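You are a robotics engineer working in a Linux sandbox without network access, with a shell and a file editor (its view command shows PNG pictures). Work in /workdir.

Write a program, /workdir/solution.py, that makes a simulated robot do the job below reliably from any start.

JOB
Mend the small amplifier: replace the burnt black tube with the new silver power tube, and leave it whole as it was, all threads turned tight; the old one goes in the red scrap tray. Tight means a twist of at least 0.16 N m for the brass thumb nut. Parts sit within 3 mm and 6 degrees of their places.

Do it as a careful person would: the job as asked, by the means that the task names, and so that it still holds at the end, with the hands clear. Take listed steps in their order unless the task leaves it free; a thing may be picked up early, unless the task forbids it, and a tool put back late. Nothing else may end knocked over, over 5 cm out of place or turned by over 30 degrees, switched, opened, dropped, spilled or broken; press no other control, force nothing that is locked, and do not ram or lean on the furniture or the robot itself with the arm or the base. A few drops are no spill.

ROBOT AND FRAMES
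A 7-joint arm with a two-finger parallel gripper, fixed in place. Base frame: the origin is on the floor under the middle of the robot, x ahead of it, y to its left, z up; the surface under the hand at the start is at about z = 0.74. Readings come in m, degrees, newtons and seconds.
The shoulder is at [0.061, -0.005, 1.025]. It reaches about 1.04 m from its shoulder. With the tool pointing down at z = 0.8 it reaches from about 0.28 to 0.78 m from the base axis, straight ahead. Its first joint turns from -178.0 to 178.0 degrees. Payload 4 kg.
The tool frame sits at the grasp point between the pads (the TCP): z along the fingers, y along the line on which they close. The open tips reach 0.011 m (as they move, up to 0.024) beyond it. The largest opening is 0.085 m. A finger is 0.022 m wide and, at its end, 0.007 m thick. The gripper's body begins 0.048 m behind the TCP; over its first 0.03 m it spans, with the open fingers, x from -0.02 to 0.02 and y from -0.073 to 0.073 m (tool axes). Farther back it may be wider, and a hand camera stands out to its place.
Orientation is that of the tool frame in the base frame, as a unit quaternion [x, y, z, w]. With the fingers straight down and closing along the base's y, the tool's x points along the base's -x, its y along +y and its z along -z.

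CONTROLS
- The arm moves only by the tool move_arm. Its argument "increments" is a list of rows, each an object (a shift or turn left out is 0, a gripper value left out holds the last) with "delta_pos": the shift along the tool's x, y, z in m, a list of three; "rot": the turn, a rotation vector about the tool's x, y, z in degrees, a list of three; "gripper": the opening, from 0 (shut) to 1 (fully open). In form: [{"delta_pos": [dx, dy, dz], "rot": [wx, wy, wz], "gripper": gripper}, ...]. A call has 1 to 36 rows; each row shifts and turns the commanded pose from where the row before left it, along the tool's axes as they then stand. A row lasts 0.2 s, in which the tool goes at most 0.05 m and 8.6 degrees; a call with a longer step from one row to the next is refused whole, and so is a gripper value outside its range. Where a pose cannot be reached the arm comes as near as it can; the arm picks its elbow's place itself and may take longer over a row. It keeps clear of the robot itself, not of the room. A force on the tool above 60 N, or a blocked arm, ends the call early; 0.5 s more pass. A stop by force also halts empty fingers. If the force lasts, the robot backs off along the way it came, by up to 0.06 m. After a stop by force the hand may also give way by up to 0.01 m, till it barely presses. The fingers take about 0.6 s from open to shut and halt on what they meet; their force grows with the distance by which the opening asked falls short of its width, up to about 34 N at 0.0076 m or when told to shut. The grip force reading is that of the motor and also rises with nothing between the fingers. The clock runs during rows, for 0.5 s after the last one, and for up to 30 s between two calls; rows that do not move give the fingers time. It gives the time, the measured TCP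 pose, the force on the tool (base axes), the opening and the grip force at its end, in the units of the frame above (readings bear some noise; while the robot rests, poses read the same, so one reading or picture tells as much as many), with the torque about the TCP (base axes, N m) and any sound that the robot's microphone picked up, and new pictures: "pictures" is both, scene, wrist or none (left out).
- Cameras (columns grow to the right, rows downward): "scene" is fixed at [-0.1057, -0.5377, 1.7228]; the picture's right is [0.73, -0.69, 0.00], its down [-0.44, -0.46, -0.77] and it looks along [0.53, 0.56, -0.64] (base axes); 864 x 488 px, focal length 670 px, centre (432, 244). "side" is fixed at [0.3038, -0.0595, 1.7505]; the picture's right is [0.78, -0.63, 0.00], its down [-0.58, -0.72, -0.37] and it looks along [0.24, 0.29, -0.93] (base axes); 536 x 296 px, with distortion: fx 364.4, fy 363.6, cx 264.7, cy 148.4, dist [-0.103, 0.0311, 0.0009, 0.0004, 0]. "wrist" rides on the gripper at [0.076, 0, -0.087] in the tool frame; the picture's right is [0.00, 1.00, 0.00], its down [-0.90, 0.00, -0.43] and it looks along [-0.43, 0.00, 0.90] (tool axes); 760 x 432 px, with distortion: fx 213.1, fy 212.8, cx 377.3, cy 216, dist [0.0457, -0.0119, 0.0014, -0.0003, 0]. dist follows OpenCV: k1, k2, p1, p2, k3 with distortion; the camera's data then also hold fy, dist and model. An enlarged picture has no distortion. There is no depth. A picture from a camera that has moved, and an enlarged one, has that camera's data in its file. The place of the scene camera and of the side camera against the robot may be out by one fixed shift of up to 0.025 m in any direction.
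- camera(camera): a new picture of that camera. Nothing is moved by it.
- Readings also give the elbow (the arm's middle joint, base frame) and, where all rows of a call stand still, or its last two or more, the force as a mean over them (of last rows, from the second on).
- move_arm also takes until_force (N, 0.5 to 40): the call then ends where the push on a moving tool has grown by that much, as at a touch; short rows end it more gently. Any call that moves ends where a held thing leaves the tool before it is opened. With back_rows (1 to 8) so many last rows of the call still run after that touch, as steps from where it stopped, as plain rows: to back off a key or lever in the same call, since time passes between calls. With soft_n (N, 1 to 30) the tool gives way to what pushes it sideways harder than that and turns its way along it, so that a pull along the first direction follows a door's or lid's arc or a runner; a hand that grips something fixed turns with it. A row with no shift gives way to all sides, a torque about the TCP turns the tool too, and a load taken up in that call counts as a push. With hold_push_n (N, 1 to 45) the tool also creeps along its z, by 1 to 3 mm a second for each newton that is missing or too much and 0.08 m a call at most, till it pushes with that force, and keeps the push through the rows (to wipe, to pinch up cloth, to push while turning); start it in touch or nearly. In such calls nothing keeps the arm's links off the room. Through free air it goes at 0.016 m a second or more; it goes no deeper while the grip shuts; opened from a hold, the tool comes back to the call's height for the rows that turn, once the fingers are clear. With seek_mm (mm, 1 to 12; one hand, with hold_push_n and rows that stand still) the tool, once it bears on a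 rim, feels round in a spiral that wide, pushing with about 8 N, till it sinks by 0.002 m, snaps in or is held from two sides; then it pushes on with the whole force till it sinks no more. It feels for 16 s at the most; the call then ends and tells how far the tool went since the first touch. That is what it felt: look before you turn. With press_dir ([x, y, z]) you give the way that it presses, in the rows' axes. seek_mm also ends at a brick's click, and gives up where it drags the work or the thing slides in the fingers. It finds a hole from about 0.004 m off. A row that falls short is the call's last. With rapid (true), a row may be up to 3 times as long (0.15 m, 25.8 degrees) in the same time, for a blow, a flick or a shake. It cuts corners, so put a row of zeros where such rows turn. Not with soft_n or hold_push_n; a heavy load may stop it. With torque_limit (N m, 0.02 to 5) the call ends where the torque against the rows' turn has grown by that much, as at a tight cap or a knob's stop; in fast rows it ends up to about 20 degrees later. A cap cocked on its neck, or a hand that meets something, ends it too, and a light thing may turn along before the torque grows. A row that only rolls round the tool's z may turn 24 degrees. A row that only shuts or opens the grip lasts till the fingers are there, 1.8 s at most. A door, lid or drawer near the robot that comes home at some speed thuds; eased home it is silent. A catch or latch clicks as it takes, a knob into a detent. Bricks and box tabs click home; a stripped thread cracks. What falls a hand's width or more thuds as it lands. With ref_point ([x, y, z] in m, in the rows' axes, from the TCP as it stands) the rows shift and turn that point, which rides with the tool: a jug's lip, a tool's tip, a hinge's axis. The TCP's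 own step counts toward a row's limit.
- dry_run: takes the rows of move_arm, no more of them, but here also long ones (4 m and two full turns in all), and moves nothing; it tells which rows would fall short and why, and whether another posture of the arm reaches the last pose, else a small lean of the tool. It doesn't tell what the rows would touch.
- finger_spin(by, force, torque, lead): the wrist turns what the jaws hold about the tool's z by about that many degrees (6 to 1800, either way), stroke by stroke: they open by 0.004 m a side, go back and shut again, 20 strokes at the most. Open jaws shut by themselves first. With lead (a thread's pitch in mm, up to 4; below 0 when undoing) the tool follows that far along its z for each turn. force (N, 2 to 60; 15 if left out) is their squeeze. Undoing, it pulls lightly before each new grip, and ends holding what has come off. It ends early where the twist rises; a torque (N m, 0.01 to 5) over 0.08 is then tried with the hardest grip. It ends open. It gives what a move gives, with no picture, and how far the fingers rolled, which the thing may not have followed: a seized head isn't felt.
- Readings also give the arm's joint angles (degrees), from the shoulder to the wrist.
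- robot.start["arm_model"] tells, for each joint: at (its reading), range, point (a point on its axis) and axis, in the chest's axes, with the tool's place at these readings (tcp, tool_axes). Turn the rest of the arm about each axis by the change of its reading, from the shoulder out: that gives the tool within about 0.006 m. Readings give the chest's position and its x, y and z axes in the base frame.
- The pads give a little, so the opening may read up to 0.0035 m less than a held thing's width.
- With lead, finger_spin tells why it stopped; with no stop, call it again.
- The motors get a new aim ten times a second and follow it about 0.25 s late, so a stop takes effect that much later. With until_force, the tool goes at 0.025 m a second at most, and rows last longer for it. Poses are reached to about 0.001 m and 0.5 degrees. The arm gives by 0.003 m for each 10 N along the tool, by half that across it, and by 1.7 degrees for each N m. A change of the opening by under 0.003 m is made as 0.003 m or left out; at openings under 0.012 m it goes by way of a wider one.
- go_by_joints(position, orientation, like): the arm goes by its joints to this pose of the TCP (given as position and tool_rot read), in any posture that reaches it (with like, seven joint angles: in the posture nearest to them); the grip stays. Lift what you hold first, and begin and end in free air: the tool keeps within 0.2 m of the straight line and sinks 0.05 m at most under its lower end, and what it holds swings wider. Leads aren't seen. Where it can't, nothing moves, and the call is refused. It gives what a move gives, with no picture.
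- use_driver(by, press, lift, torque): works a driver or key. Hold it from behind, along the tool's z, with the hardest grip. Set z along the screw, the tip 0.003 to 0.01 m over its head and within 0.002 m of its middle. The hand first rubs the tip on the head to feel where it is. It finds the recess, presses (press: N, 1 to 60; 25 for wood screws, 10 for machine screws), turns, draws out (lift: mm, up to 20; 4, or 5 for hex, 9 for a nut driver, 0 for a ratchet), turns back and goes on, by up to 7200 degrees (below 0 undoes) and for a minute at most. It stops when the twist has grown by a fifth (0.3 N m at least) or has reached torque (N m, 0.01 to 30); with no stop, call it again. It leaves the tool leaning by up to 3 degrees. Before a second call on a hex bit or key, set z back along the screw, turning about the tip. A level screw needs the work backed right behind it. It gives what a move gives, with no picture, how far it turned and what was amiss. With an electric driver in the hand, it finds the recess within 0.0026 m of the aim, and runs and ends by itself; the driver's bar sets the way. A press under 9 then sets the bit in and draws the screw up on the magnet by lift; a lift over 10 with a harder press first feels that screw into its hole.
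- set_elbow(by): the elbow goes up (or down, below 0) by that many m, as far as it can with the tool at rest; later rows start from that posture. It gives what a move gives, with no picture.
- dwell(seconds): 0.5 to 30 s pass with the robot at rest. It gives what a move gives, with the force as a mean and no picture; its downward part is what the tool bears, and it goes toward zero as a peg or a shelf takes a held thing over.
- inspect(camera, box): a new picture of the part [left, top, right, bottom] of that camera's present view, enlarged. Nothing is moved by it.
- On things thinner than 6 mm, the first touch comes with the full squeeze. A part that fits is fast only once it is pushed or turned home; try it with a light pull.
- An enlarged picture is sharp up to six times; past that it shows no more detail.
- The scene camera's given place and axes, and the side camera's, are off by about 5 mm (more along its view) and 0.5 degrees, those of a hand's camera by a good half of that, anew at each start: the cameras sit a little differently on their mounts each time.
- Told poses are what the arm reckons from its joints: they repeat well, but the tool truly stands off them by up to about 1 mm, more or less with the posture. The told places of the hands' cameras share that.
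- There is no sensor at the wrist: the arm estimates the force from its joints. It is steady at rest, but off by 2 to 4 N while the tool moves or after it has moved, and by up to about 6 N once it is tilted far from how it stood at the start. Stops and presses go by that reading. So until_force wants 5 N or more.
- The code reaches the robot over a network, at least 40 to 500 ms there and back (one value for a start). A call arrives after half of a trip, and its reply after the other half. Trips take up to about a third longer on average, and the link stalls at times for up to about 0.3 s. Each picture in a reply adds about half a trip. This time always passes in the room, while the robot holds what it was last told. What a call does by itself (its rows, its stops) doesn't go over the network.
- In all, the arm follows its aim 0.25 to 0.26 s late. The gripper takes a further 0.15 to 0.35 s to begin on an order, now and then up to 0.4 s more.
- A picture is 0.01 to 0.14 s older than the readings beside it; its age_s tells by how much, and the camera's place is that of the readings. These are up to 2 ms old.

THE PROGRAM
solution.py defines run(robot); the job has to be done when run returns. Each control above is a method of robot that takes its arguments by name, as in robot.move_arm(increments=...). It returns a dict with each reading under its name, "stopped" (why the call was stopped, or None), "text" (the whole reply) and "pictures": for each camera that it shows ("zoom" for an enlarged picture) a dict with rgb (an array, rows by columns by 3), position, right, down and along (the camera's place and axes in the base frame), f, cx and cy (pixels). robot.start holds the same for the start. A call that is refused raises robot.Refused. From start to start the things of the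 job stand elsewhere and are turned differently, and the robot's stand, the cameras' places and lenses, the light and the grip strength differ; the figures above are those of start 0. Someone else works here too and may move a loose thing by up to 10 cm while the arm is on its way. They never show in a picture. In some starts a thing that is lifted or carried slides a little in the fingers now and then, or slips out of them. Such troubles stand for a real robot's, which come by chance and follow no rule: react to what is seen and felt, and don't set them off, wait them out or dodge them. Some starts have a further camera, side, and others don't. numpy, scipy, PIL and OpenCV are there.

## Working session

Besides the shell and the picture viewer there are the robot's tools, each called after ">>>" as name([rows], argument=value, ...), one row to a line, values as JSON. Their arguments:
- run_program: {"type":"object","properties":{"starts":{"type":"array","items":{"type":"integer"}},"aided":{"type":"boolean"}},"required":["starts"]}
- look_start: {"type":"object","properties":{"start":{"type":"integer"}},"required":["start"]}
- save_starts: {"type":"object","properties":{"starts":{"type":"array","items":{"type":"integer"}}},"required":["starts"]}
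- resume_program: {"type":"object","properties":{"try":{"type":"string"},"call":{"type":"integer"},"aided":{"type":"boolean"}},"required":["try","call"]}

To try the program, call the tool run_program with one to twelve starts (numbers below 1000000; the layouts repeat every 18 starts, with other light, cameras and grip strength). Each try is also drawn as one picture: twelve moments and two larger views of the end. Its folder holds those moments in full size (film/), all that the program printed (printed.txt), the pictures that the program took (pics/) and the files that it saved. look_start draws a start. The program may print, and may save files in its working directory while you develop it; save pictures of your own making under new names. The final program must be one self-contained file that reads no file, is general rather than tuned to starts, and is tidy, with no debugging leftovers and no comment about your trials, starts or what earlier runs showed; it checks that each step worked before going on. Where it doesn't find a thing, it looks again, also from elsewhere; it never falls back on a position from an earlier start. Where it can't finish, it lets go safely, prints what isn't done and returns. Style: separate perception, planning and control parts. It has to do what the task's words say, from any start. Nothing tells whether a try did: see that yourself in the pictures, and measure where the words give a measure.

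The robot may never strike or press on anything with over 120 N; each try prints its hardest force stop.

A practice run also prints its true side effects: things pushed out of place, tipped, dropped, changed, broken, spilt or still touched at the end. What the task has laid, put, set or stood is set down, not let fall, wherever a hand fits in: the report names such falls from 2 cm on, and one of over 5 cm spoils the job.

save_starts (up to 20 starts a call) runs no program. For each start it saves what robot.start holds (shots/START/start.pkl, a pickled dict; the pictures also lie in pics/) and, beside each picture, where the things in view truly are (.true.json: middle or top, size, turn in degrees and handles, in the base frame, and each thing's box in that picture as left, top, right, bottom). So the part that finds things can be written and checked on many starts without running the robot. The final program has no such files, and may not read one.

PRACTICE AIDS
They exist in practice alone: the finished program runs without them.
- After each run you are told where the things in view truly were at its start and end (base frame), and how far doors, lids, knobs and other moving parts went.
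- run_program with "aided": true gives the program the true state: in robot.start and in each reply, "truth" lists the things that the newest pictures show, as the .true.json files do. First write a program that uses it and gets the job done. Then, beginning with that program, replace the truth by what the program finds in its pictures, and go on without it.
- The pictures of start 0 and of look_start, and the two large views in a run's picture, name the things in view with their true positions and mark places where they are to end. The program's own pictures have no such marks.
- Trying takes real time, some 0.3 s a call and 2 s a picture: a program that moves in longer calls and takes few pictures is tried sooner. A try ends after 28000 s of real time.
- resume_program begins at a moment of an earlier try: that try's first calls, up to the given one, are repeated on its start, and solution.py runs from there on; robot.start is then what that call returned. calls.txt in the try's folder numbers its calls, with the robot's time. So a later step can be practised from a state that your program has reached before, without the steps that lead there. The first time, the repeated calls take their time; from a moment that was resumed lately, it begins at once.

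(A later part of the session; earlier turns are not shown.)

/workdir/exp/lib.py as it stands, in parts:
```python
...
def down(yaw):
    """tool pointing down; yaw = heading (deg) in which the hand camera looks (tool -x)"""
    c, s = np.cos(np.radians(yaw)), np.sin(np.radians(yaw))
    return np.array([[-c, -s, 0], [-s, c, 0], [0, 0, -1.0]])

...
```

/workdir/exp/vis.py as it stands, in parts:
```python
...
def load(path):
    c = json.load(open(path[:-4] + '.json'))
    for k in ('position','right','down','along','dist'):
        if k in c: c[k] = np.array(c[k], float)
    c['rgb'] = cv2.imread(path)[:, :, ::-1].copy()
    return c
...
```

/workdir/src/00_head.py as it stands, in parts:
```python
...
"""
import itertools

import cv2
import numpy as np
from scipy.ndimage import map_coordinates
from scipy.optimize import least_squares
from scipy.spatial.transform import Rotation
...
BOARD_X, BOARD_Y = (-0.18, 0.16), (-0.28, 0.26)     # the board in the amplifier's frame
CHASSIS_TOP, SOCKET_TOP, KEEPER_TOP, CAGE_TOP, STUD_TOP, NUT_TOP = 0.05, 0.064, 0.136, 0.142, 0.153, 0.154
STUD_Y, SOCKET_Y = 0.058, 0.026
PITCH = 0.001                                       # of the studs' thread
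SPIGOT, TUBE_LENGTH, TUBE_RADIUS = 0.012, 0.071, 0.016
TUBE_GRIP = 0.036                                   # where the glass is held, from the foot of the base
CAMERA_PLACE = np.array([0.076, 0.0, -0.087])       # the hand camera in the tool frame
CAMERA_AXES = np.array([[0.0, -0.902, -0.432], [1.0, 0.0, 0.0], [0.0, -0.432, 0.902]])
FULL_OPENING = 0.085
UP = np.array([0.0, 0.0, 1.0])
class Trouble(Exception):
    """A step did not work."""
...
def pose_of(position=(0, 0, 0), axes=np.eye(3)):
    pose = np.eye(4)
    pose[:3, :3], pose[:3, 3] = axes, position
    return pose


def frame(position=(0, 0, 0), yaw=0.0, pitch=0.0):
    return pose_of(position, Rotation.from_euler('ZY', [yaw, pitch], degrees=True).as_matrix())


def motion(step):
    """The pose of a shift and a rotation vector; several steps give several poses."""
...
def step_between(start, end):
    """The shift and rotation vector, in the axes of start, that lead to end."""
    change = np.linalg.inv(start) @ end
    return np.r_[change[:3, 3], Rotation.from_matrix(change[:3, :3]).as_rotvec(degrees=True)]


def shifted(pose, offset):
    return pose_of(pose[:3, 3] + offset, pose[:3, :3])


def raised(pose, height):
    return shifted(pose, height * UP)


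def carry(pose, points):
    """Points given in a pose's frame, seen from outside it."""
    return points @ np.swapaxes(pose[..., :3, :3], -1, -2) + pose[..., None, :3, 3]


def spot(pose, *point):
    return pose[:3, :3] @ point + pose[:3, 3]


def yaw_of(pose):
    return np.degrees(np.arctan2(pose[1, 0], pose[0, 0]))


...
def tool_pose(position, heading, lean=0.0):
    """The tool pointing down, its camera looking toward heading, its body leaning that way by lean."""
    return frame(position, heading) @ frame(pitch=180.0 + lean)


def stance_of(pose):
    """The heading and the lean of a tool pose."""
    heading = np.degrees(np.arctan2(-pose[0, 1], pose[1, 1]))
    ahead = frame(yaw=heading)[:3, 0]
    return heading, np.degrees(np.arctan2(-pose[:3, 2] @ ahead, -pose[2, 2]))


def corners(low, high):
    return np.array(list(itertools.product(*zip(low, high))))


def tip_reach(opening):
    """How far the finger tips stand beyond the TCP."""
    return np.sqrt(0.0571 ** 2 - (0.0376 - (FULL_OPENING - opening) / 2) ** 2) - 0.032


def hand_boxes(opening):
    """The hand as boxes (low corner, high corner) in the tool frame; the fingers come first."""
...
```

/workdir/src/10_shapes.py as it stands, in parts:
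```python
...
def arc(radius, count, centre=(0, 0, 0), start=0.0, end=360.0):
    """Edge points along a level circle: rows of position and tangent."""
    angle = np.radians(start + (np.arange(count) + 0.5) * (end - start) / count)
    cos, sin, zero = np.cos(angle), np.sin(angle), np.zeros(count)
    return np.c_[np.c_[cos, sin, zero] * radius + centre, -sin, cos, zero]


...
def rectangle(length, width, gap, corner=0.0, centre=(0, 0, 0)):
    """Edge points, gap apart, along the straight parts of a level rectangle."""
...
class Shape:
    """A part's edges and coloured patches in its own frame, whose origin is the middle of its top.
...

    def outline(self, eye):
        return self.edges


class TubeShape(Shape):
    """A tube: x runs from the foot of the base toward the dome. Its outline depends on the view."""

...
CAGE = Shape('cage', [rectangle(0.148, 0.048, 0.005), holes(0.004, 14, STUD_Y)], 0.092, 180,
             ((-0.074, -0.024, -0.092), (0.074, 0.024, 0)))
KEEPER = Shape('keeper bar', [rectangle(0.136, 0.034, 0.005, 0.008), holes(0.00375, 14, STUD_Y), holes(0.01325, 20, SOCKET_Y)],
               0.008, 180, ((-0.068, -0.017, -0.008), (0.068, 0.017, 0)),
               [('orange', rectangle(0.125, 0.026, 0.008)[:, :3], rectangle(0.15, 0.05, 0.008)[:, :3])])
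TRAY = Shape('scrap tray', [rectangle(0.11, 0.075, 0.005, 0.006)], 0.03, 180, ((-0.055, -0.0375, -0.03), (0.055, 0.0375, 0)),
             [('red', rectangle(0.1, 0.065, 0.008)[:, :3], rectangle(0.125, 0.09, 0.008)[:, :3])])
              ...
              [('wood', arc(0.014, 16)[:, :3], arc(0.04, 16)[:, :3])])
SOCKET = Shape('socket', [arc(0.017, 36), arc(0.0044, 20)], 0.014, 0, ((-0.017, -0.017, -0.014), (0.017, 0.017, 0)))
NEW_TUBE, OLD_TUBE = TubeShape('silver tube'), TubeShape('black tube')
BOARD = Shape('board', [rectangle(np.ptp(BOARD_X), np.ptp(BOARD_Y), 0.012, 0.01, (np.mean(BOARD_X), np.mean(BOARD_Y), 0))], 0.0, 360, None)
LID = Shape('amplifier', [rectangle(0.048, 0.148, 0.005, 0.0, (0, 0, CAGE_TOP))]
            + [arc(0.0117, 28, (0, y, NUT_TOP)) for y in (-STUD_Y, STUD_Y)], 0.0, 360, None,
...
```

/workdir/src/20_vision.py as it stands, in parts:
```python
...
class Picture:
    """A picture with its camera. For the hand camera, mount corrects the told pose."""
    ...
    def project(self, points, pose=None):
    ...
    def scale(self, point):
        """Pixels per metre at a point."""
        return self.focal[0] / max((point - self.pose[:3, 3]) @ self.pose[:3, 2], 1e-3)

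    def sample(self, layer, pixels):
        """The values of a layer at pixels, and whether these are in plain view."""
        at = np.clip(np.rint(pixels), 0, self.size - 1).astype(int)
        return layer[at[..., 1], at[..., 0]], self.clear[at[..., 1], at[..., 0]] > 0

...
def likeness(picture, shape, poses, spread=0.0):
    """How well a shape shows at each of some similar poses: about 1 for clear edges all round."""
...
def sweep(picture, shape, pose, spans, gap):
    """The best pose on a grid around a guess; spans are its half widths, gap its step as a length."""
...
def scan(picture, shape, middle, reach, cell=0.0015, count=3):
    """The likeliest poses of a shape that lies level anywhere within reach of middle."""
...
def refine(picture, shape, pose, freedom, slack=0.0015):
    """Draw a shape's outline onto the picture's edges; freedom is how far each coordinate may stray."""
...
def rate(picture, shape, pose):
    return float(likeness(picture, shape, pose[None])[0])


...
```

View /workdir/tmp/a.png

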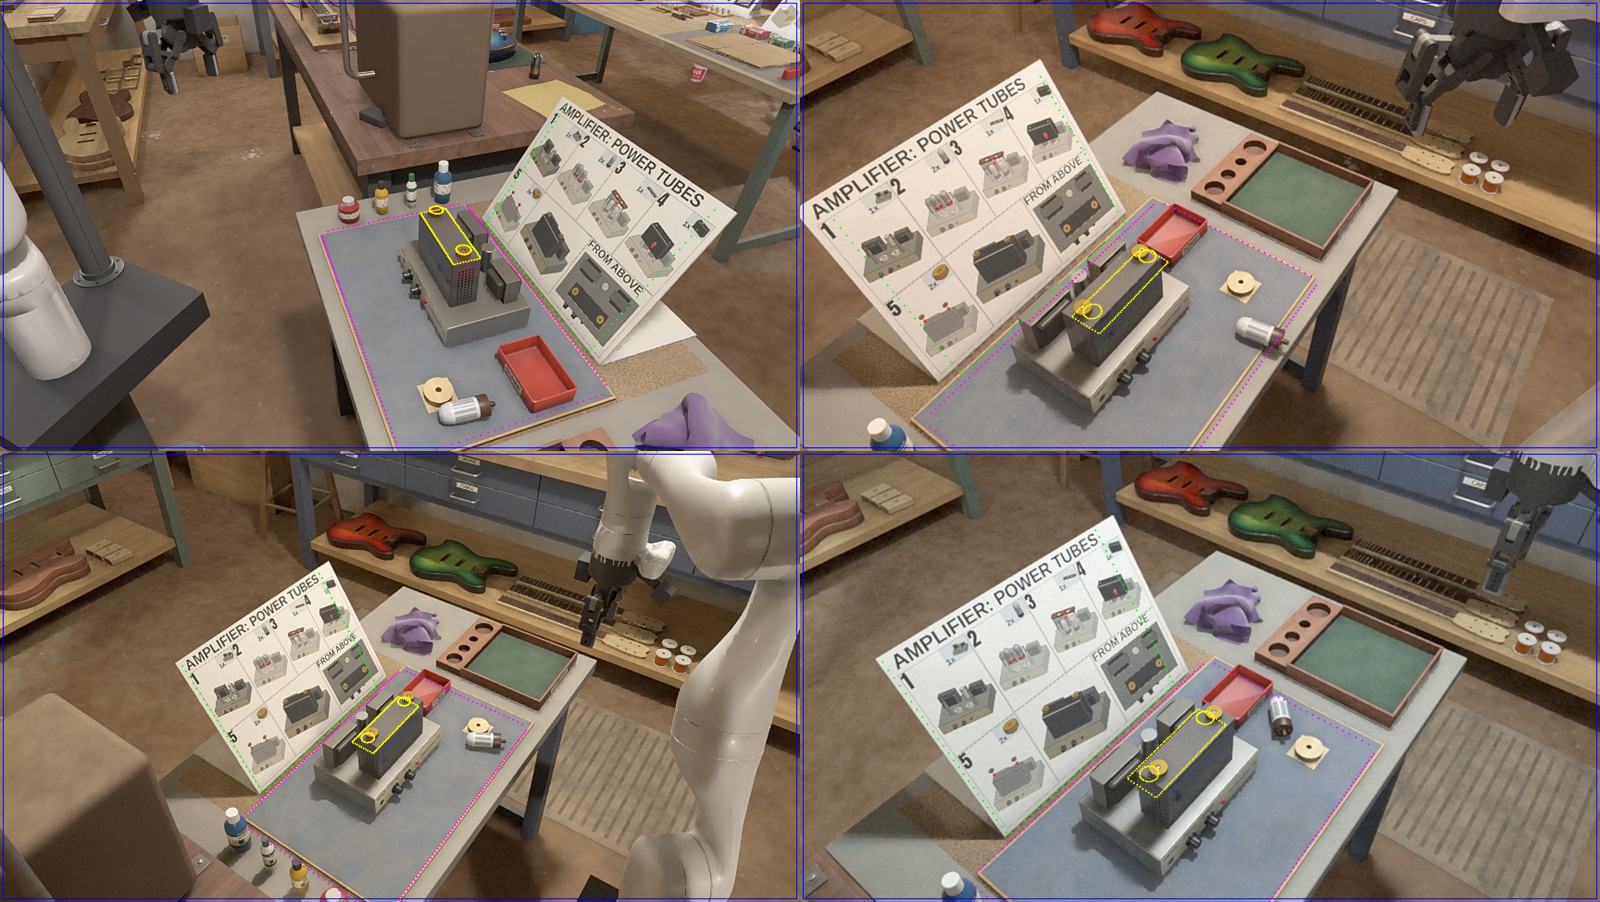

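```bash
cd /workdir; python3 - <<'E'
s=open('src/10_shapes.py').read()
s=s.replace('''    def outline(self, eye):
        return self.edges
''','''    def outline(self, eye):
        return self.edges

    def skin(self):
        return box_skin(*self.bounds, 0.006)
''')
s=s.replace('''    def outline(self, eye):
        toward''','''    def skin(self):
        profile = [(-SPIGOT, 0.004), (0.0, TUBE_RADIUS), *zip(self.along, self.radius)]
        return np.vstack([arc(radius, 16, (0, 0, x))[:, [2, 0, 1]] for x, radius in profile])

    def outline(self, eye):
        toward''')
s=s.replace('''BOARD = Shape('board', [rectangle(np.ptp(BOARD_X), np.ptp(BOARD_Y), 0.012, 0.01, (np.mean(BOARD_X), np.mean(BOARD_Y), 0))], 0.0, 360, None)
''','''STUDS = Shape('studs', [arc(radius, 16, (0, y, z)) for y in (-STUD_Y, STUD_Y)
                        for radius, z in ((0.0022, STUD_TOP), (0.003, STUD_TOP - 0.0008))], 0.0, 360, None)
''')
s=s.replace("NEW_TUBE, OLD_TUBE = TubeShape('silver tube'), TubeShape('black tube')","TUBE = TubeShape('tube')")
s=s.replace("SOCKET = Shape('socket', [arc(0.017, 36), arc(0.0044, 20)]","SOCKET = Shape('socket', [arc(0.0175, 36), arc(0.0045, 20)]")
open('src/10_shapes.py','w').write(s)
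s=open('src/00_head.py').read()
s=s.replace('''def tip_reach(''','''def box_skin(low, high, gap):
    """Points on the faces of a box."""
    lines = [np.linspace(a, b, int(np.ceil((b - a) / gap)) + 1) for a, b in zip(low, high)]
    points = np.stack(np.meshgrid(*lines), -1).reshape(-1, 3)
    return points[((points == low) | (points == high)).any(axis=1)]


def tip_reach(''')
s=s.replace("import itertools\n","import functools\nimport itertools\n").replace("from scipy.ndimage import map_coordinates\n","")
open('src/00_head.py','w').write(s)
E
cat > src/25_sight.py <<'E'

LYING = (0.01, 0.01, 0.0008, 0, 0, 5)        # how far a fit may stray: a thing that lies level,
LOOSE = (0.005, 0.005, 0.005, 5, 5, 5)       # one of unknown height and tilt,
HELD = (0.002, 0.001, 0.0007, 0.5, 1.0, 1.0)  # and one that has kept its place in the fingers
SURE = 0.5                                   # the likeness from which a shape counts as found


def best_fit(picture, shape, guesses, freedom, slack=0.002):
    """The best of the fits from several guesses, and its likeness."""
    if not shape.period:
        freedom = (*freedom[:5], 0)
    fits = [refine(picture, shape, guess, freedom, slack) for guess in guesses]
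    return max(((fit, rate(picture, shape, fit)) for fit in fits), key=lambda found: found[1])


def find_near(picture, shape, pose, reach=0.008, freedom=LYING):
    """A shape close to where it is expected."""
    spans = (reach, reach, 0, 0, 0, 600 * reach if shape.period else 0)
    return best_fit(picture, shape, [sweep(picture, shape, pose, spans, max(reach / 8, 0.0005))], freedom)


def find_around(picture, shape, middles, reach, allowed=lambda pose: True):
    """A shape lying level around any of some points; None if there is no place for it."""
    guesses = [pose for middle in middles for pose in scan(picture, shape, middle, reach) if allowed(pose)]
    return best_fit(picture, shape, guesses, LYING, 0.003) if guesses else (None, 0.0)


def find_in_fingers(picture, shape, pose):
    """A held shape: where it was if that fits about as well, else wherever it has slid between the pads."""
    kept, kept_score = best_fit(picture, shape, [pose], HELD)
    slid = sweep(picture, shape, pose, (0.014, 0, 0.014, 0, 24, 0), 0.0015)
    slid, slid_score = best_fit(picture, shape, [slid, kept], (0.005, 0.001, 0.005, 0.5, 8, 1))
    return (slid, slid_score) if slid_score > kept_score + 0.06 else (kept, kept_score)


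def calibrate(sightings, amplifier):
    """The hand camera's mounting error and the amplifier's frame, from nuts seen in many pictures.

    A sighting is a picture, a nut's place in the amplifier's frame and the pixel of its middle.
    """
    spread = np.array([0.003] * 3 + [0.4] * 3 + [0.05, 0.05, 0.001, 10.0])

    def unpack(values):
        values = values * spread
        return motion(values[:6]), amplifier @ frame(values[6:9], values[9])

    def misses(values):
        mount, pose = unpack(values)
        return np.array([(picture.project(spot(pose, *place), picture.told @ mount) - pixel) / picture.scale(spot(pose, *place))
                         for picture, place, pixel in sightings])

    def costs(values):
        return np.r_[misses(values).ravel() / 0.0003, values]

    values = least_squares(costs, np.zeros(10), loss='soft_l1', f_scale=2.0, diff_step=1e-4).x
    return (*unpack(values), float(np.median(np.linalg.norm(misses(values), axis=1))))


def glass_brightness(picture, tube):
    """How bright the glass of a tube looks."""
    toward = spot(np.linalg.inv(tube), *picture.pose[:3, 3])
    angle = np.degrees(np.arctan2(toward[2], toward[1]))
    points = np.vstack([arc(0.013, 7, (0, 0, x), angle - 40, angle + 40)[:, [2, 0, 1]] for x in np.linspace(0.025, 0.06, 8)])
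    return float(np.median(picture.sample(picture.image, picture.project(carry(tube, points)))[0]))

E
cat > src/30_planning.py <<'E'

# ======================================================================================
# Planning
# ======================================================================================

class Thing:
    """A loose thing. pose is None while its place is unknown; width is what the fingers read on it."""

    def __init__(self, name, shape, width=None):
        self.name, self.shape, self.width = name, shape, width
        self.pose = None
        self.skin = shape.skin()


class Kinematics:
    """The arm with its elbow up."""

    def __init__(self, start):
        model = start['arm_model']
        self.zero, self.limits = np.array(model['at']), np.array(model['range'])
        self.points, self.axes = np.array(model['point']), np.array(model['axis'])
        self.tool = pose_of(model['tcp'], Rotation.from_matrix(np.array(model['tool_axes']).T).as_matrix())
        self.chest = pose_of(start['chest position'], np.array(start['chest axes']).T)
        self.shoulder = spot(self.chest, *self.points[0, :2], self.points[1, 2])
        self.wrist = np.linalg.norm(self.points[5] - self.tool[:3, 3])
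        self.span = np.linalg.norm(self.points[3] - self.points[1]) + np.linalg.norm(self.points[5] - self.points[3])

    def forward(self, joints):
        pose, points, axes = self.chest, [], []
        for point, axis, angle in zip(self.points, self.axes, np.radians(joints - self.zero)):
            points.append(spot(pose, *point))
            axes.append(pose[:3, :3] @ axis)
            turn = cv2.Rodrigues(axis * angle)[0]
            pose = pose @ pose_of(point - turn @ point, turn)
        return pose @ self.tool, np.array(points), np.array(axes)

    def bearing(self, point):
        return np.degrees(np.arctan2(*(point - self.shoulder)[1::-1]))

    def heading(self, pose):
        """A pose's heading, unwrapped so that the last joint stays inside its range."""
        bearing = self.bearing(pose[:3, 3])
        return bearing + (stance_of(pose)[0] - bearing) % 360.0 - 360.0

    def within_span(self, pose):
        return np.linalg.norm(spot(pose, 0, 0, -self.wrist) - self.shoulder) < self.span - 0.01

    def solve(self, pose):
        """Joint angles for a pose, or None where it is out of comfortable reach."""
        if not self.within_span(pose):
            return None
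        bearing = self.bearing(spot(pose, 0, 0, -self.wrist))
        joints = np.array([bearing, 35, 0, 75, 0, 70, 180 + self.heading(pose) - bearing])
        for _ in range(40):
            reached, points, axes = self.forward(joints)
            error = np.r_[pose[:3, 3] - reached[:3, 3], 0.3 * cv2.Rodrigues(pose[:3, :3] @ reached[:3, :3].T)[0].ravel()]
            jacobian = np.vstack([np.cross(axes, reached[:3, 3] - points).T, 0.3 * axes.T])[:, [0, 1, 3, 4, 5, 6]]
            change = np.linalg.solve(jacobian.T @ jacobian + 1e-5 * np.eye(6), jacobian.T @ error)
            joints += np.insert(np.degrees(change) * min(1.0, 0.4 / (np.abs(change).max() + 1e-9)), 2, 0.0)
            if np.linalg.norm(error) < 2e-4:
                room = np.minimum(joints - self.limits[:, 0], self.limits[:, 1] - joints)
                return joints if (room > (5, 5, 5, 5, 20, 5, 20)).all() else None
        return None


@functools.lru_cache(maxsize=64)
def hand_skin(opening):
    boxes = hand_boxes(opening)
    return np.vstack([box_skin(low, high, 0.005 if index < 8 else 0.012) for index, (low, high) in enumerate(boxes)])


def block(x, y, top):
    """An upright block from ranges of x and y: its middle, axes, half sizes and top."""
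    return np.array([np.mean(x), np.mean(y)]), np.eye(2), np.array([np.ptp(x), np.ptp(y)]) / 2, top


def post(y, radius, top):
    return block((-radius, radius), (y - radius, y + radius), top)


# The amplifier without its loose parts, and what is kept clear beyond the board's edges.
FIXED_BLOCKS = (
    [block((-0.06, 0.105), (-0.115, 0.115), CHASSIS_TOP), block((0.043, 0.105), (-0.097, 0.105), 0.107)]
    + [post(y, radius, top) for y in (-STUD_Y, STUD_Y) for radius, top in ((0.005, 0.128), (0.003, STUD_TOP))]
    + [block((-0.16, 0.2), (0.275, 0.45), 0.1), block((-0.5, 0.5), (0.45, 0.8), 0.5), block((-0.2, 0.3), (-0.7, -0.31), 0.04)]
    + [block((0.17 + 0.55 * z, 0.5), (-0.25, 0.21), z + 0.03) for z in np.arange(0, 0.27, 0.03)])
TUBE_LANES = [block((-0.06, 0.06), (-0.3, 0.3), 0.2)]      # where the hand leans to pull a tube


class Layout:
    """The amplifier's frame and the loose things, as a height map for the hand and its load."""

    def __init__(self, kinematics):
        self.kinematics, self.amplifier, self.things = kinematics, None, []

    def at(self, x, y, z, yaw=0.0, pitch=0.0):
        return self.amplifier @ frame((x, y, z), yaw, pitch)

    def tool_at(self, x, y, z, heading, lean=0.0):
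        return self.amplifier @ tool_pose((x, y, z), heading, lean)

    def local(self, pose):
        return np.linalg.inv(self.amplifier) @ pose

    def blocks(self, without=None):
        blocks = list(FIXED_BLOCKS)
        for thing in self.things:
            if thing.pose is None or thing is without:
                continue
            pose = self.local(thing.pose)
            points = carry(pose, corners(*thing.shape.bounds))
            axes = frame(yaw=yaw_of(pose) if abs(pose[2, 0]) < 0.7 else 0.0)[:2, :2]
            flat = points[:, :2] @ axes
            middle, half, top = axes @ (flat.max(axis=0) + flat.min(axis=0)) / 2, np.ptp(flat, axis=0) / 2, points[:, 2].max()
            if thing.shape is TRAY:
                for side in np.vstack([np.eye(2), -np.eye(2)]):
                    blocks.append((middle + axes @ (side * (half - 0.0015)), axes, np.where(side, 0.0015, half), top))
            else:
                blocks.append((middle, axes, half, top))
        return blocks

    def lift(self, pose, points, margin, blocks):
        """How far points that ride with a pose have to rise to be clear of all blocks by a margin."""
        points, lift = carry(self.local(pose), points), -1.0
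        lowest = points[:, 2].min()
        for middle, axes, half, top in blocks:
            if top + margin - lowest > lift:
                over = (np.abs((points[:, :2] - middle) @ axes) < half + margin).all(axis=1)
                if over.any():
                    lift = max(lift, top + margin - points[over, 2].min())
        return lift

    def fits(self, pose, points, margin, blocks):
        """Whether the hand can come down to a pose from above."""
        kinematics = self.kinematics
        return (kinematics.within_span(raised(pose, 0.03)) and self.lift(pose, points, margin, blocks) <= 0
                and kinematics.solve(pose) is not None)

    def path(self, start, end, points, blocks, margin=0.014):
        """Poses from start to end: straight up, across at the least safe height, straight down."""
        stances = np.array([(self.kinematics.heading(pose), stance_of(pose)[1]) for pose in (start, end)])
        count = int(max(np.linalg.norm((end - start)[:2, 3]) / 0.015, np.ptp(stances, axis=0).max() / 5)) + 1
        poses = [tool_pose((1 - share) * start[:3, 3] + share * end[:3, 3], *((1 - share) * stances[0] + share * stances[1]))
                 for share in np.linspace(0, 1, count + 1)]
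        floor = [block((-2, 2), (-2, 2), 0.0)]
        needed = np.array([pose[2, 3] + self.lift(pose, points, margin, blocks + floor) for pose in poses])
        needed = np.pad(needed, 2, mode='edge')
        needed = np.max([needed[k:k + len(poses)] for k in range(5)], axis=0)
        needed[[0, -1]] = np.maximum(needed[[0, -1]], (start[2, 3], end[2, 3]))
        heights = np.minimum(np.maximum.accumulate(needed), np.maximum.accumulate(needed[::-1])[::-1])
        for order in (slice(None), slice(None, None, -1)):
            ramp = 0.012 * np.arange(len(poses))
            heights[order] = np.maximum.accumulate(heights[order] + ramp) - ramp
        heights[[0, -1]] = np.maximum(heights[[0, -1]], needed[[0, -1]])
        across = [raised(pose, height - pose[2, 3]) for pose, height in zip(poses, heights)]
        return [raised(start, heights[0] - start[2, 3]), *across[1:-1], raised(end, heights[-1] - end[2, 3]), end]

    def within_reach(self, pose):
        """A viewpoint, drawn toward the robot as far as needed."""
        inward = -pose[:3, 3] * (1, 1, 0) / np.linalg.norm(pose[:2, 3])
        return next(moved for moved in (shifted(pose, inward * k * 0.01) for k in itertools.count())
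                    if self.kinematics.within_span(moved))

    def places(self, wish, yaws):
        """Spots and turns all over the board, those nearest to a wished (x, y) first."""
        spots = itertools.product(np.arange(BOARD_X[0] + 0.03, BOARD_X[1], 0.02), np.arange(BOARD_Y[0] + 0.03, BOARD_Y[1], 0.02), enumerate(yaws))
        return [(x, y, yaw) for x, y, (_, yaw) in sorted(spots, key=lambda s: np.hypot(s[0] - wish[0], s[1] - wish[1]) + 0.01 * s[2][0])]

    def parking(self, thing, grip, wish, yaws, next_grasp=None):
        """A free place on the board for a held thing, from which next_grasp can take it again."""
        blocks = self.blocks(without=thing)
        hand, outline = hand_skin(round(thing.width + 0.02, 3)), corners(*thing.shape.bounds)
        for margin in (0.025, 0.012, 0.006):
            for x, y, yaw in self.places(wish, yaws):
                pose = self.at(x, y, thing.shape.rest, yaw)
                extent = carry(self.local(pose), outline)[:, :2]
                if (extent < np.array([BOARD_X[0], BOARD_Y[0]]) + 0.008).any() or (extent > np.array([BOARD_X[1], BOARD_Y[1]]) - 0.008).any():
                    continue
                if self.lift(pose, thing.skin, margin, blocks + (TUBE_LANES if thing.shape is CAGE else [])) > 0:
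                    continue
                grasps = [np.linalg.inv(grip)] + ([] if next_grasp is None else [next_grasp])
                if all(self.fits(pose @ grasp, hand, margin / 2, blocks) for grasp in grasps):
                    return pose
        raise Trouble(f'there is no room on the board for the {thing.name}')

    def grasp(self, thing, grasps):
        """The first of some grasps (tool poses in the thing's frame) that has room, and the opening for it."""
        blocks = self.blocks(without=thing)
        for spare, margin in ((0.016, 0.004), (0.011, 0.002), (0.007, 0.0005)):
            opening = round(thing.width + spare, 3)
            for grasp in grasps:
                if self.fits(thing.pose @ grasp, hand_skin(opening), margin, blocks):
                    return grasp, opening
        return None, None

    def tray_place(self, tube, grip, tray):
        """A pose for the held tube on the tray's floor, as nearly level and lengthwise as the hand allows."""
        blocks = self.blocks(without=tube)
        hand = hand_skin(round(tube.width + 0.008, 3))
        options = itertools.product((0, 180), range(-32, 33, 8), range(-16, 17, 8), (0, -0.005, 0.005), (0, -0.007, 0.007))
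        options = sorted(options, key=lambda o: abs(o[1]) + 1.5 * abs(o[2]) + 1000 * (abs(o[3]) + abs(o[4])))
        for margin in (0.006, 0.003, 0.001):
            for end, swing, tilt, along, across in options:
                pose = tray.pose @ frame((along, across, 0), end + swing, tilt) @ frame(((SPIGOT - TUBE_LENGTH) / 2, 0, 0))
                pose = raised(pose, tray.pose[2, 3] - 0.026 - carry(pose, tube.skin)[:, 2].min())
                tool = pose @ np.linalg.inv(grip)
                if self.lift(pose, tube.skin, margin, blocks) <= 0 and self.fits(tool, hand, margin, blocks):
                    return pose
        raise Trouble('the hand does not fit into the scrap tray')


def from_above(height, headings, x=0.0):
    return [tool_pose((x, 0, height), heading) for heading in headings]


def leaning(lean):
    """The tube's glass between the finger tips, the hand leaning toward its dome."""
    return tool_pose((TUBE_GRIP, 0, 0), 0, lean) @ frame((0, 0, -0.016))


NUT_GRASP_HEIGHT = 0.0145
GRASPS = {CAGE: from_above(0.0, (0, 180)), KEEPER: from_above(0.017, (0, 180)), TUBE: from_above(0.013, (0, 180), 0.03)}
SOCKET_GRASP = leaning(33)      # takes a lying tube so that the hand clears the stud when the tube stands

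E
cat > src/40_control.py <<'E'

# ======================================================================================
# Control
# ======================================================================================

class Arm:
    """Moves the hand through poses. aim is where the hand was last sent, pose where it is."""

    def __init__(self, robot):
        self.robot = robot
        self.read(robot.start)
        self.aim = self.pose

    def read(self, reply):
        self.pose = pose_of(reply['position'], Rotation.from_quat(reply['tool_rot']).as_matrix())
        self.opening, self.joints = reply['gripper_width'], np.array(reply['joint angles'])
        self.force, self.stopped = np.array(reply['force']), reply['stopped']

    def follow(self, poses, pace=0.035, turn=8.0, **options):
        """Go through poses, or set the opening where a number stands among them. False if stopped early."""
        rows, aims = [], [self.aim]
        for target in poses:
            if np.isscalar(target):
                rows.append({'gripper': float(np.clip(target / FULL_OPENING, 0, 1))})
                aims.append(aims[-1])
                continue
            start, step = aims[-1], step_between(aims[-1], target)
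            count = max(1, int(np.ceil(max(np.linalg.norm(step[:3]) / pace, np.linalg.norm(step[3:]) / turn) - 1e-6)))
            for index in range(1, count + 1):
                aims.append(start @ motion(step * index / count))
                row = step_between(*aims[-2:])
                rows.append({'delta_pos': row[:3].tolist(), 'rot': row[3:].tolist()})
        for chunk in np.array_split(np.arange(len(rows)), (len(rows) + 35) // 36):
            self.read(self.robot.move_arm(increments=[rows[index] for index in chunk], **options))
            if self.stopped:
                self.aim = self.pose
                return False
        self.aim = aims[-1]
        return True

    def move(self, poses, **options):
        """Like follow, in free air: a stop is trouble."""
        if not self.follow(poses, **options):
            raise Trouble(f'the arm was stopped: {self.stopped}')

    def set_opening(self, opening):
        self.follow([opening])

    def correct(self, target, pace=0.01):
        """Go to a target from where the hand really is, which takes out what friction has left."""
        self.aim = self.pose
        self.move([target], pace=pace)

    def home_in(self, target, points, tolerance=0.0003):
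        """Sink the last millimetres to a target until points (tool frame) are sideways on their marks."""
        for height in itertools.islice(itertools.cycle((0.0045, 0.003, 0.0015, 0.0)), 12):
            self.correct(raised(target, height))
            miss = np.linalg.norm((carry(self.pose, points) - carry(target, points))[:, :2], axis=1).max()
            if height < 0.002 and miss < tolerance:
                break

    def feel(self, distance, force, pace=0.002):
        """Go straight up by distance (down, if below 0) until the push grows by force. True if it did."""
        start = self.aim
        if self.follow([raised(start, distance)], pace=pace, until_force=force):
            return False
        self.aim = raised(start, self.pose[2, 3] - start[2, 3])
        return True

    def go_by_joints(self, pose, joints):
        quaternion = Rotation.from_matrix(pose[:3, :3]).as_quat()
        self.read(self.robot.go_by_joints(position=pose[:3, 3].tolist(), orientation=quaternion.tolist(), like=joints.tolist()))
        self.aim = self.pose

    def raise_elbow(self):
        if abs(self.joints[2]) > 30:
            self.read(self.robot.set_elbow(by=0.3))
            self.aim = self.pose

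    def spin_tight(self, torque):
        """Turn the nut between the fingers until it resists with torque. True if it did."""
        self.read(self.robot.finger_spin(by=540, force=30, torque=torque, lead=PITCH * 1000))
        self.aim = self.pose
        return 'torque asked' in str(self.stopped)


class Camera:
    """Takes pictures with the hand camera."""

    def __init__(self, robot, arm):
        self.robot, self.arm, self.mount = robot, arm, np.eye(4)
        self.lens = Picture(robot.start['pictures']['wrist'])

    def wide(self):
        return Picture(self.robot.camera(camera='wrist')['pictures']['wrist'], self.mount, self.arm.opening)

    def close(self, points, border=0.012):
        """An enlarged picture of some points with a border around them."""
        pose = self.arm.pose @ pose_of(CAMERA_PLACE, CAMERA_AXES) @ self.mount
        around = (points[:, None] + border * np.vstack([np.eye(3)[:2], -np.eye(3)[:2]])).reshape(-1, 3)
        pixels = np.clip(self.lens.project(around, pose), 0, self.lens.size)
        half = self.lens.size / 2 * np.clip((np.ptp(pixels, axis=0) / self.lens.size).max(), 1 / 6, 1)
        middle = np.clip((pixels.min(axis=0) + pixels.max(axis=0)) / 2, half, self.lens.size - half)
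        box = np.rint(np.r_[middle - half, middle + half]).astype(int).tolist()
        return Picture(self.robot.inspect(camera='wrist', box=box)['pictures']['zoom'], self.mount, self.arm.opening)

    def of(self, shape, pose, border=0.012):
        return self.close(carry(pose, shape.outline(UP)[:, :3]), border)

E
cat > tmp/t4.py <<'E'
exec(open('/workdir/tmp/dv.py').read())
def layout(s):
    S=pickle.load(open(f'shots/{s}/start.pkl','rb'))
    T=json.load(open(f'shots/{s}/pics/000_scene.true.json'))['things']; g=lambda n:[t for t in T if t['name']==n][0]
    L=Layout(Kinematics(S)); cg=g('tube cage'); L.amplifier=frame([*cg['centre'][:2],.747],cg['yaw']+90)
    def th(n,sh,w,p): t=Thing(n,sh,w); t.pose=p; L.things.append(t); return t
    tray=th('tray',TRAY,None,frame([*g('scrap')['top'][:2],.777],g('scrap')['yaw']))
    new=th('new',TUBE,.029,frame(g('silver power tube')['centre'],g('silver power tube')['yaw'])@frame((-.0295,0,0)))
    return L,th,tray,new
def loc(L,p): q=L.local(p); return f"({q[0,3]*1000:.0f},{q[1,3]*1000:.0f},{yaw_of(q):.0f})"
for s in range(18):
    L,th,tray,new=layout(s); t0=time.time(); out=f'{s} '
    tubes=[th('t',TUBE,.029,L.at(0,sg*SOCKET_Y,SOCKET_TOP,-90*sg,-90)) for sg in (1,-1)]
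    for t in tubes:
        ok=[]
        for sw in (0,-10,10,-20,20):
            g=frame()@motion([0,0,0,sw,0,0])@SOCKET_GRASP
            j=L.kinematics.solve(t.pose@g); lf=L.lift(t.pose@g,hand_skin(.045),.002,L.blocks(t))
            ok.append(('J' if j is not None else '-')+('S' if L.kinematics.within_span(raised(t.pose@g,.115)) else '-')+('C' if lf<=0 else '-'))
        out+=' '.join(ok)+' | '
    try:
        p=L.tray_place(tubes[0],np.linalg.inv(SOCKET_GRASP),tray); d=np.linalg.inv(tray.pose)@p; out+=f"tray yaw {yaw_of(d):.0f} tilt {np.degrees(np.arcsin(d[2,0])):.0f} "
    except Trouble as e: out+='NOTRAY '
    out+=f"lean pick {L.grasp(new,[SOCKET_GRASP])[1]} vert {L.grasp(new,GRASPS[TUBE])[1]} "
    print(out,round(time.time()-t0,1))
E
python3 tmp/t4.py
```

```text
0 --- --- JS- --- JS- | JS- JS- JS- JS- JS- | tray yaw -24 tilt 16 lean pick None vert 0.045  16.5
1 JS- J-- JS- --- JS- | --- JS- --- JS- --- | tray yaw 180 tilt 8 lean pick 0.045 vert 0.045  5.7
2 JS- JS- JS- --- JS- | JS- JS- JS- JS- -S- | tray yaw -0 tilt 16 lean pick 0.045 vert 0.045  10.2
3 JS- JS- JS- JS- JS- | JS- JS- JS- JS- -S- | tray yaw 180 tilt 8 lean pick 0.045 vert 0.045  8.2
4 J-- --- JS- --- JS- | JS- JS- --- JS- --- | tray yaw -24 tilt 16 lean pick None vert 0.045  14.8
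5 JS- JS- JS- JS- JS- | JS- JS- JS- JS- JS- | tray yaw -24 tilt 16 lean pick None vert None  12.7
6 JS- JS- JS- JS- JS- | JS- JS- JS- JS- -S- | tray yaw -24 tilt 16 lean pick 0.045 vert 0.045  11.4
7 JS- JS- JS- JS- JS- | JS- JS- -S- JS- --- | tray yaw 180 tilt 8 lean pick None vert 0.045  7.8
8 JS- JS- JS- JS- JS- | JS- JS- -S- JS- --- | tray yaw -24 tilt 16 lean pick 0.045 vert 0.045  10.9
9 JS- --- JS- --- JS- | JS- JS- JS- JS- JS- | tray yaw -24 tilt 16 lean pick None vert 0.045  12.6
10 JS- JS- JS- -S- JS- | JS- JS- JS- JS- --- | tray yaw 180 tilt 8 lean pick None vert 0.045  10.1
11 JS- JS- JS- JS- JS- | JS- JS- --- JS- --- | tray yaw 24 tilt 16 lean pick None vert 0.045  9.3
12 JS- JS- JS- JS- JS- | JS- JS- JS- JS- JS- | tray yaw -24 tilt 16 lean pick None vert 0.045  13.9
13 JS- J-- JS- --- JS- | --- JS- --- JS- --- | tray yaw -24 tilt 16 lean pick None vert 0.045  8.9
14 JS- --- JS- --- JS- | JS- JS- --- JS- --- | tray yaw -24 tilt 16 lean pick 0.045 vert 0.045  8.8
15 JS- --- JS- --- JS- | JS- JS- J-- JS- --- | tray yaw -24 tilt 16 lean pick None vert 0.045  8.2
16 JS- JS- JS- -S- JS- | JS- JS- JS- JS- --- | tray yaw -24 tilt 16 lean pick None vert 0.045  8.7
17 JS- --- JS- --- JS- | JS- JS- JS- JS- JS- | tray yaw -24 tilt 16 lean pick None vert None  11.9
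```

```bash
cd /workdir; cat > tmp/t5.py <<'E'
exec(open('/workdir/tmp/t4.py').read().split('for s in range(18)')[0])
L,th,tray,new=layout(3)
tubes=[th('t',TUBE,.029,L.at(0,sg*SOCKET_Y,SOCKET_TOP,-90*sg,-90)) for sg in (1,-1)]
H=hand_skin(.045); print(len(H))
def why(pose,H,m,B):
    P=carry(L.local(pose),H)
    for i,(mid,ax,half,top) in enumerate(B):
        d=np.maximum((np.abs((P[:,:2]-mid)@ax)-half).max(1),P[:,2]-top); k=d.argmin()
        if d[k]<m: print('   block',i,mid*1000,half*1000,round(top*1000),'dist',round(d[k]*1000,1),'pt',H[k]*1000)
for lean in (35,30):
  for sw in (0,10,-10,20,-20):
    print(lean,sw); why(tubes[1].pose@motion([0,0,0,sw,0,0])@leaning(lean),H,.005,L.blocks(tubes[1]))
p=tray.pose@frame((0,0,0),180,0)@frame((-.0295,0,-.01)); print('tray'); why(p@SOCKET_GRASP,hand_skin(.037),.006,L.blocks(tubes[0]))
for s in range(18):
    L,th,tray,new=layout(s); K=L.kinematics
    print(s,[[round(np.linalg.norm(spot(L.at(0,sg*SOCKET_Y,SOCKET_TOP+dz,-90*sg,-90)@motion([0,0,0,sw,0,0])@SOCKET_GRASP,0,0,-K.wrist)-K.shoulder)*1000) for sw,dz in ((0,0),(0,.11),(15*sg,0),(15*sg,.11),(-15*sg,0))] for sg in (1,-1)],round(K.span*1000),round(K.wrist*1000))
E
python3 tmp/t5.py
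```

```text
3340
35 0
   block 1 [74.  4.] [ 31. 101.] 107 dist -7.8 pt [ 19.   -52.5   -9.68]
35 10
   block 1 [74.  4.] [ 31. 101.] 107 dist -7.8 pt [ 19.   -52.5   -9.68]
   block 2 [  0. -58.] [5. 5.] 128 dist 0.6 pt [  0.    12.   -27.68]
   block 3 [  0. -58.] [3. 3.] 153 dist 2.6 pt [  0.    12.   -27.68]
35 -10
   block 1 [74.  4.] [ 31. 101.] 107 dist -3.6 pt [ 14.25 -52.5   -9.68]
   block 2 [  0. -58.] [5. 5.] 128 dist 0.6 pt [  0.   -12.   -27.68]
   block 3 [  0. -58.] [3. 3.] 153 dist 2.6 pt [  0.   -12.   -27.68]
35 20
   block 1 [74.  4.] [ 31. 101.] 107 dist -7.8 pt [ 19.   -52.5   -9.68]
   block 2 [  0. -58.] [5. 5.] 128 dist 0.7 pt [  0.    12.   -27.68]
   block 3 [  0. -58.] [3. 3.] 153 dist -2.0 pt [-10.    12.   -27.68]
35 -20
   block 1 [74.  4.] [ 31. 101.] 107 dist 1.7 pt [ 20.   -67.5  -27.68]
   block 2 [  0. -58.] [5. 5.] 128 dist 0.7 pt [  0.   -12.   -27.68]
   block 3 [  0. -58.] [3. 3.] 153 dist -2.0 pt [-10.   -12.   -27.68]
30 0
   block 1 [74.  4.] [ 31. 101.] 107 dist -9.5 pt [ 19.   -52.5   -9.68]
30 10
   block 1 [74.  4.] [ 31. 101.] 107 dist -10.6 pt [ 19.   -52.5   -9.68]
   block 2 [  0. -58.] [5. 5.] 128 dist 0.7 pt [ -5.    12.   -27.68]
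   block 3 [  0. -58.] [3. 3.] 153 dist 2.6 pt [-20.    12.   -36.91]
30 -10
   block 1 [74.  4.] [ 31. 101.] 107 dist -3.6 pt [ 14.25 -52.5   -9.68]
   block 2 [  0. -58.] [5. 5.] 128 dist 0.7 pt [ -5.   -12.   -27.68]
   block 3 [  0. -58.] [3. 3.] 153 dist 2.6 pt [-20.   -12.   -36.91]
30 20
   block 1 [74.  4.] [ 31. 101.] 107 dist -10.6 pt [ 19.   -52.5   -9.68]
   block 2 [  0. -58.] [5. 5.] 128 dist 0.3 pt [ -5.    12.   -27.68]
   block 3 [  0. -58.] [3. 3.] 153 dist -2.1 pt [-15.    12.   -27.68]
30 -20
   block 1 [74.  4.] [ 31. 101.] 107 dist -2.5 pt [ 20.   -67.5  -27.68]
   block 2 [  0. -58.] [5. 5.] 128 dist 0.3 pt [ -5.   -12.   -27.68]
   block 3 [  0. -58.] [3. 3.] 153 dist -2.1 pt [-15.   -12.   -27.68]
tray
   block 1 [74.  4.] [ 31. 101.] 107 dist -7.1 pt [ -55.  -18. -115.]
   block 20 [  96.1  -210.01] [55.   1.5] 30 dist 1.0 pt [-19.   -38.5   -8.54]
   block 22 [  24.1  -210.01] [55.   1.5] 30 dist 1.0 pt [-19.    38.5   -8.54]
0 [[740, 748, 685, 694, 786], [528, 539, 457, 470, 597]] 735 310
1 [[676, 685, 607, 616, 741], [745, 753, 681, 689, 803]] 735 310
2 [[658, 667, 593, 603, 716], [635, 644, 568, 578, 696]] 735 310
3 [[602, 612, 535, 547, 663], [634, 643, 570, 580, 691]] 735 310
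4 [[721, 730, 655, 664, 781], [694, 702, 625, 635, 756]] 735 310
5 [[558, 569, 493, 505, 618], [592, 602, 529, 541, 647]] 735 310
6 [[504, 516, 435, 448, 568], [635, 645, 578, 588, 684]] 735 310
7 [[551, 562, 481, 494, 616], [673, 682, 614, 623, 724]] 735 310
8 [[551, 562, 481, 494, 616], [673, 682, 614, 623, 724]] 735 310
9 [[684, 693, 621, 630, 740], [615, 625, 546, 557, 679]] 735 310
10 [[635, 644, 568, 578, 696], [658, 667, 593, 603, 716]] 735 310
11 [[570, 580, 500, 512, 635], [682, 691, 621, 631, 734]] 735 310
12 [[547, 558, 482, 494, 605], [574, 584, 511, 523, 628]] 735 310
13 [[681, 690, 612, 622, 745], [738, 746, 673, 682, 796]] 735 310
14 [[700, 709, 632, 641, 762], [714, 723, 647, 657, 775]] 735 310
15 [[702, 711, 636, 645, 762], [680, 689, 612, 622, 742]] 735 310
16 [[635, 645, 568, 578, 696], [658, 667, 593, 603, 716]] 735 310
17 [[684, 693, 621, 630, 740], [615, 625, 546, 557, 678]] 735 310
```

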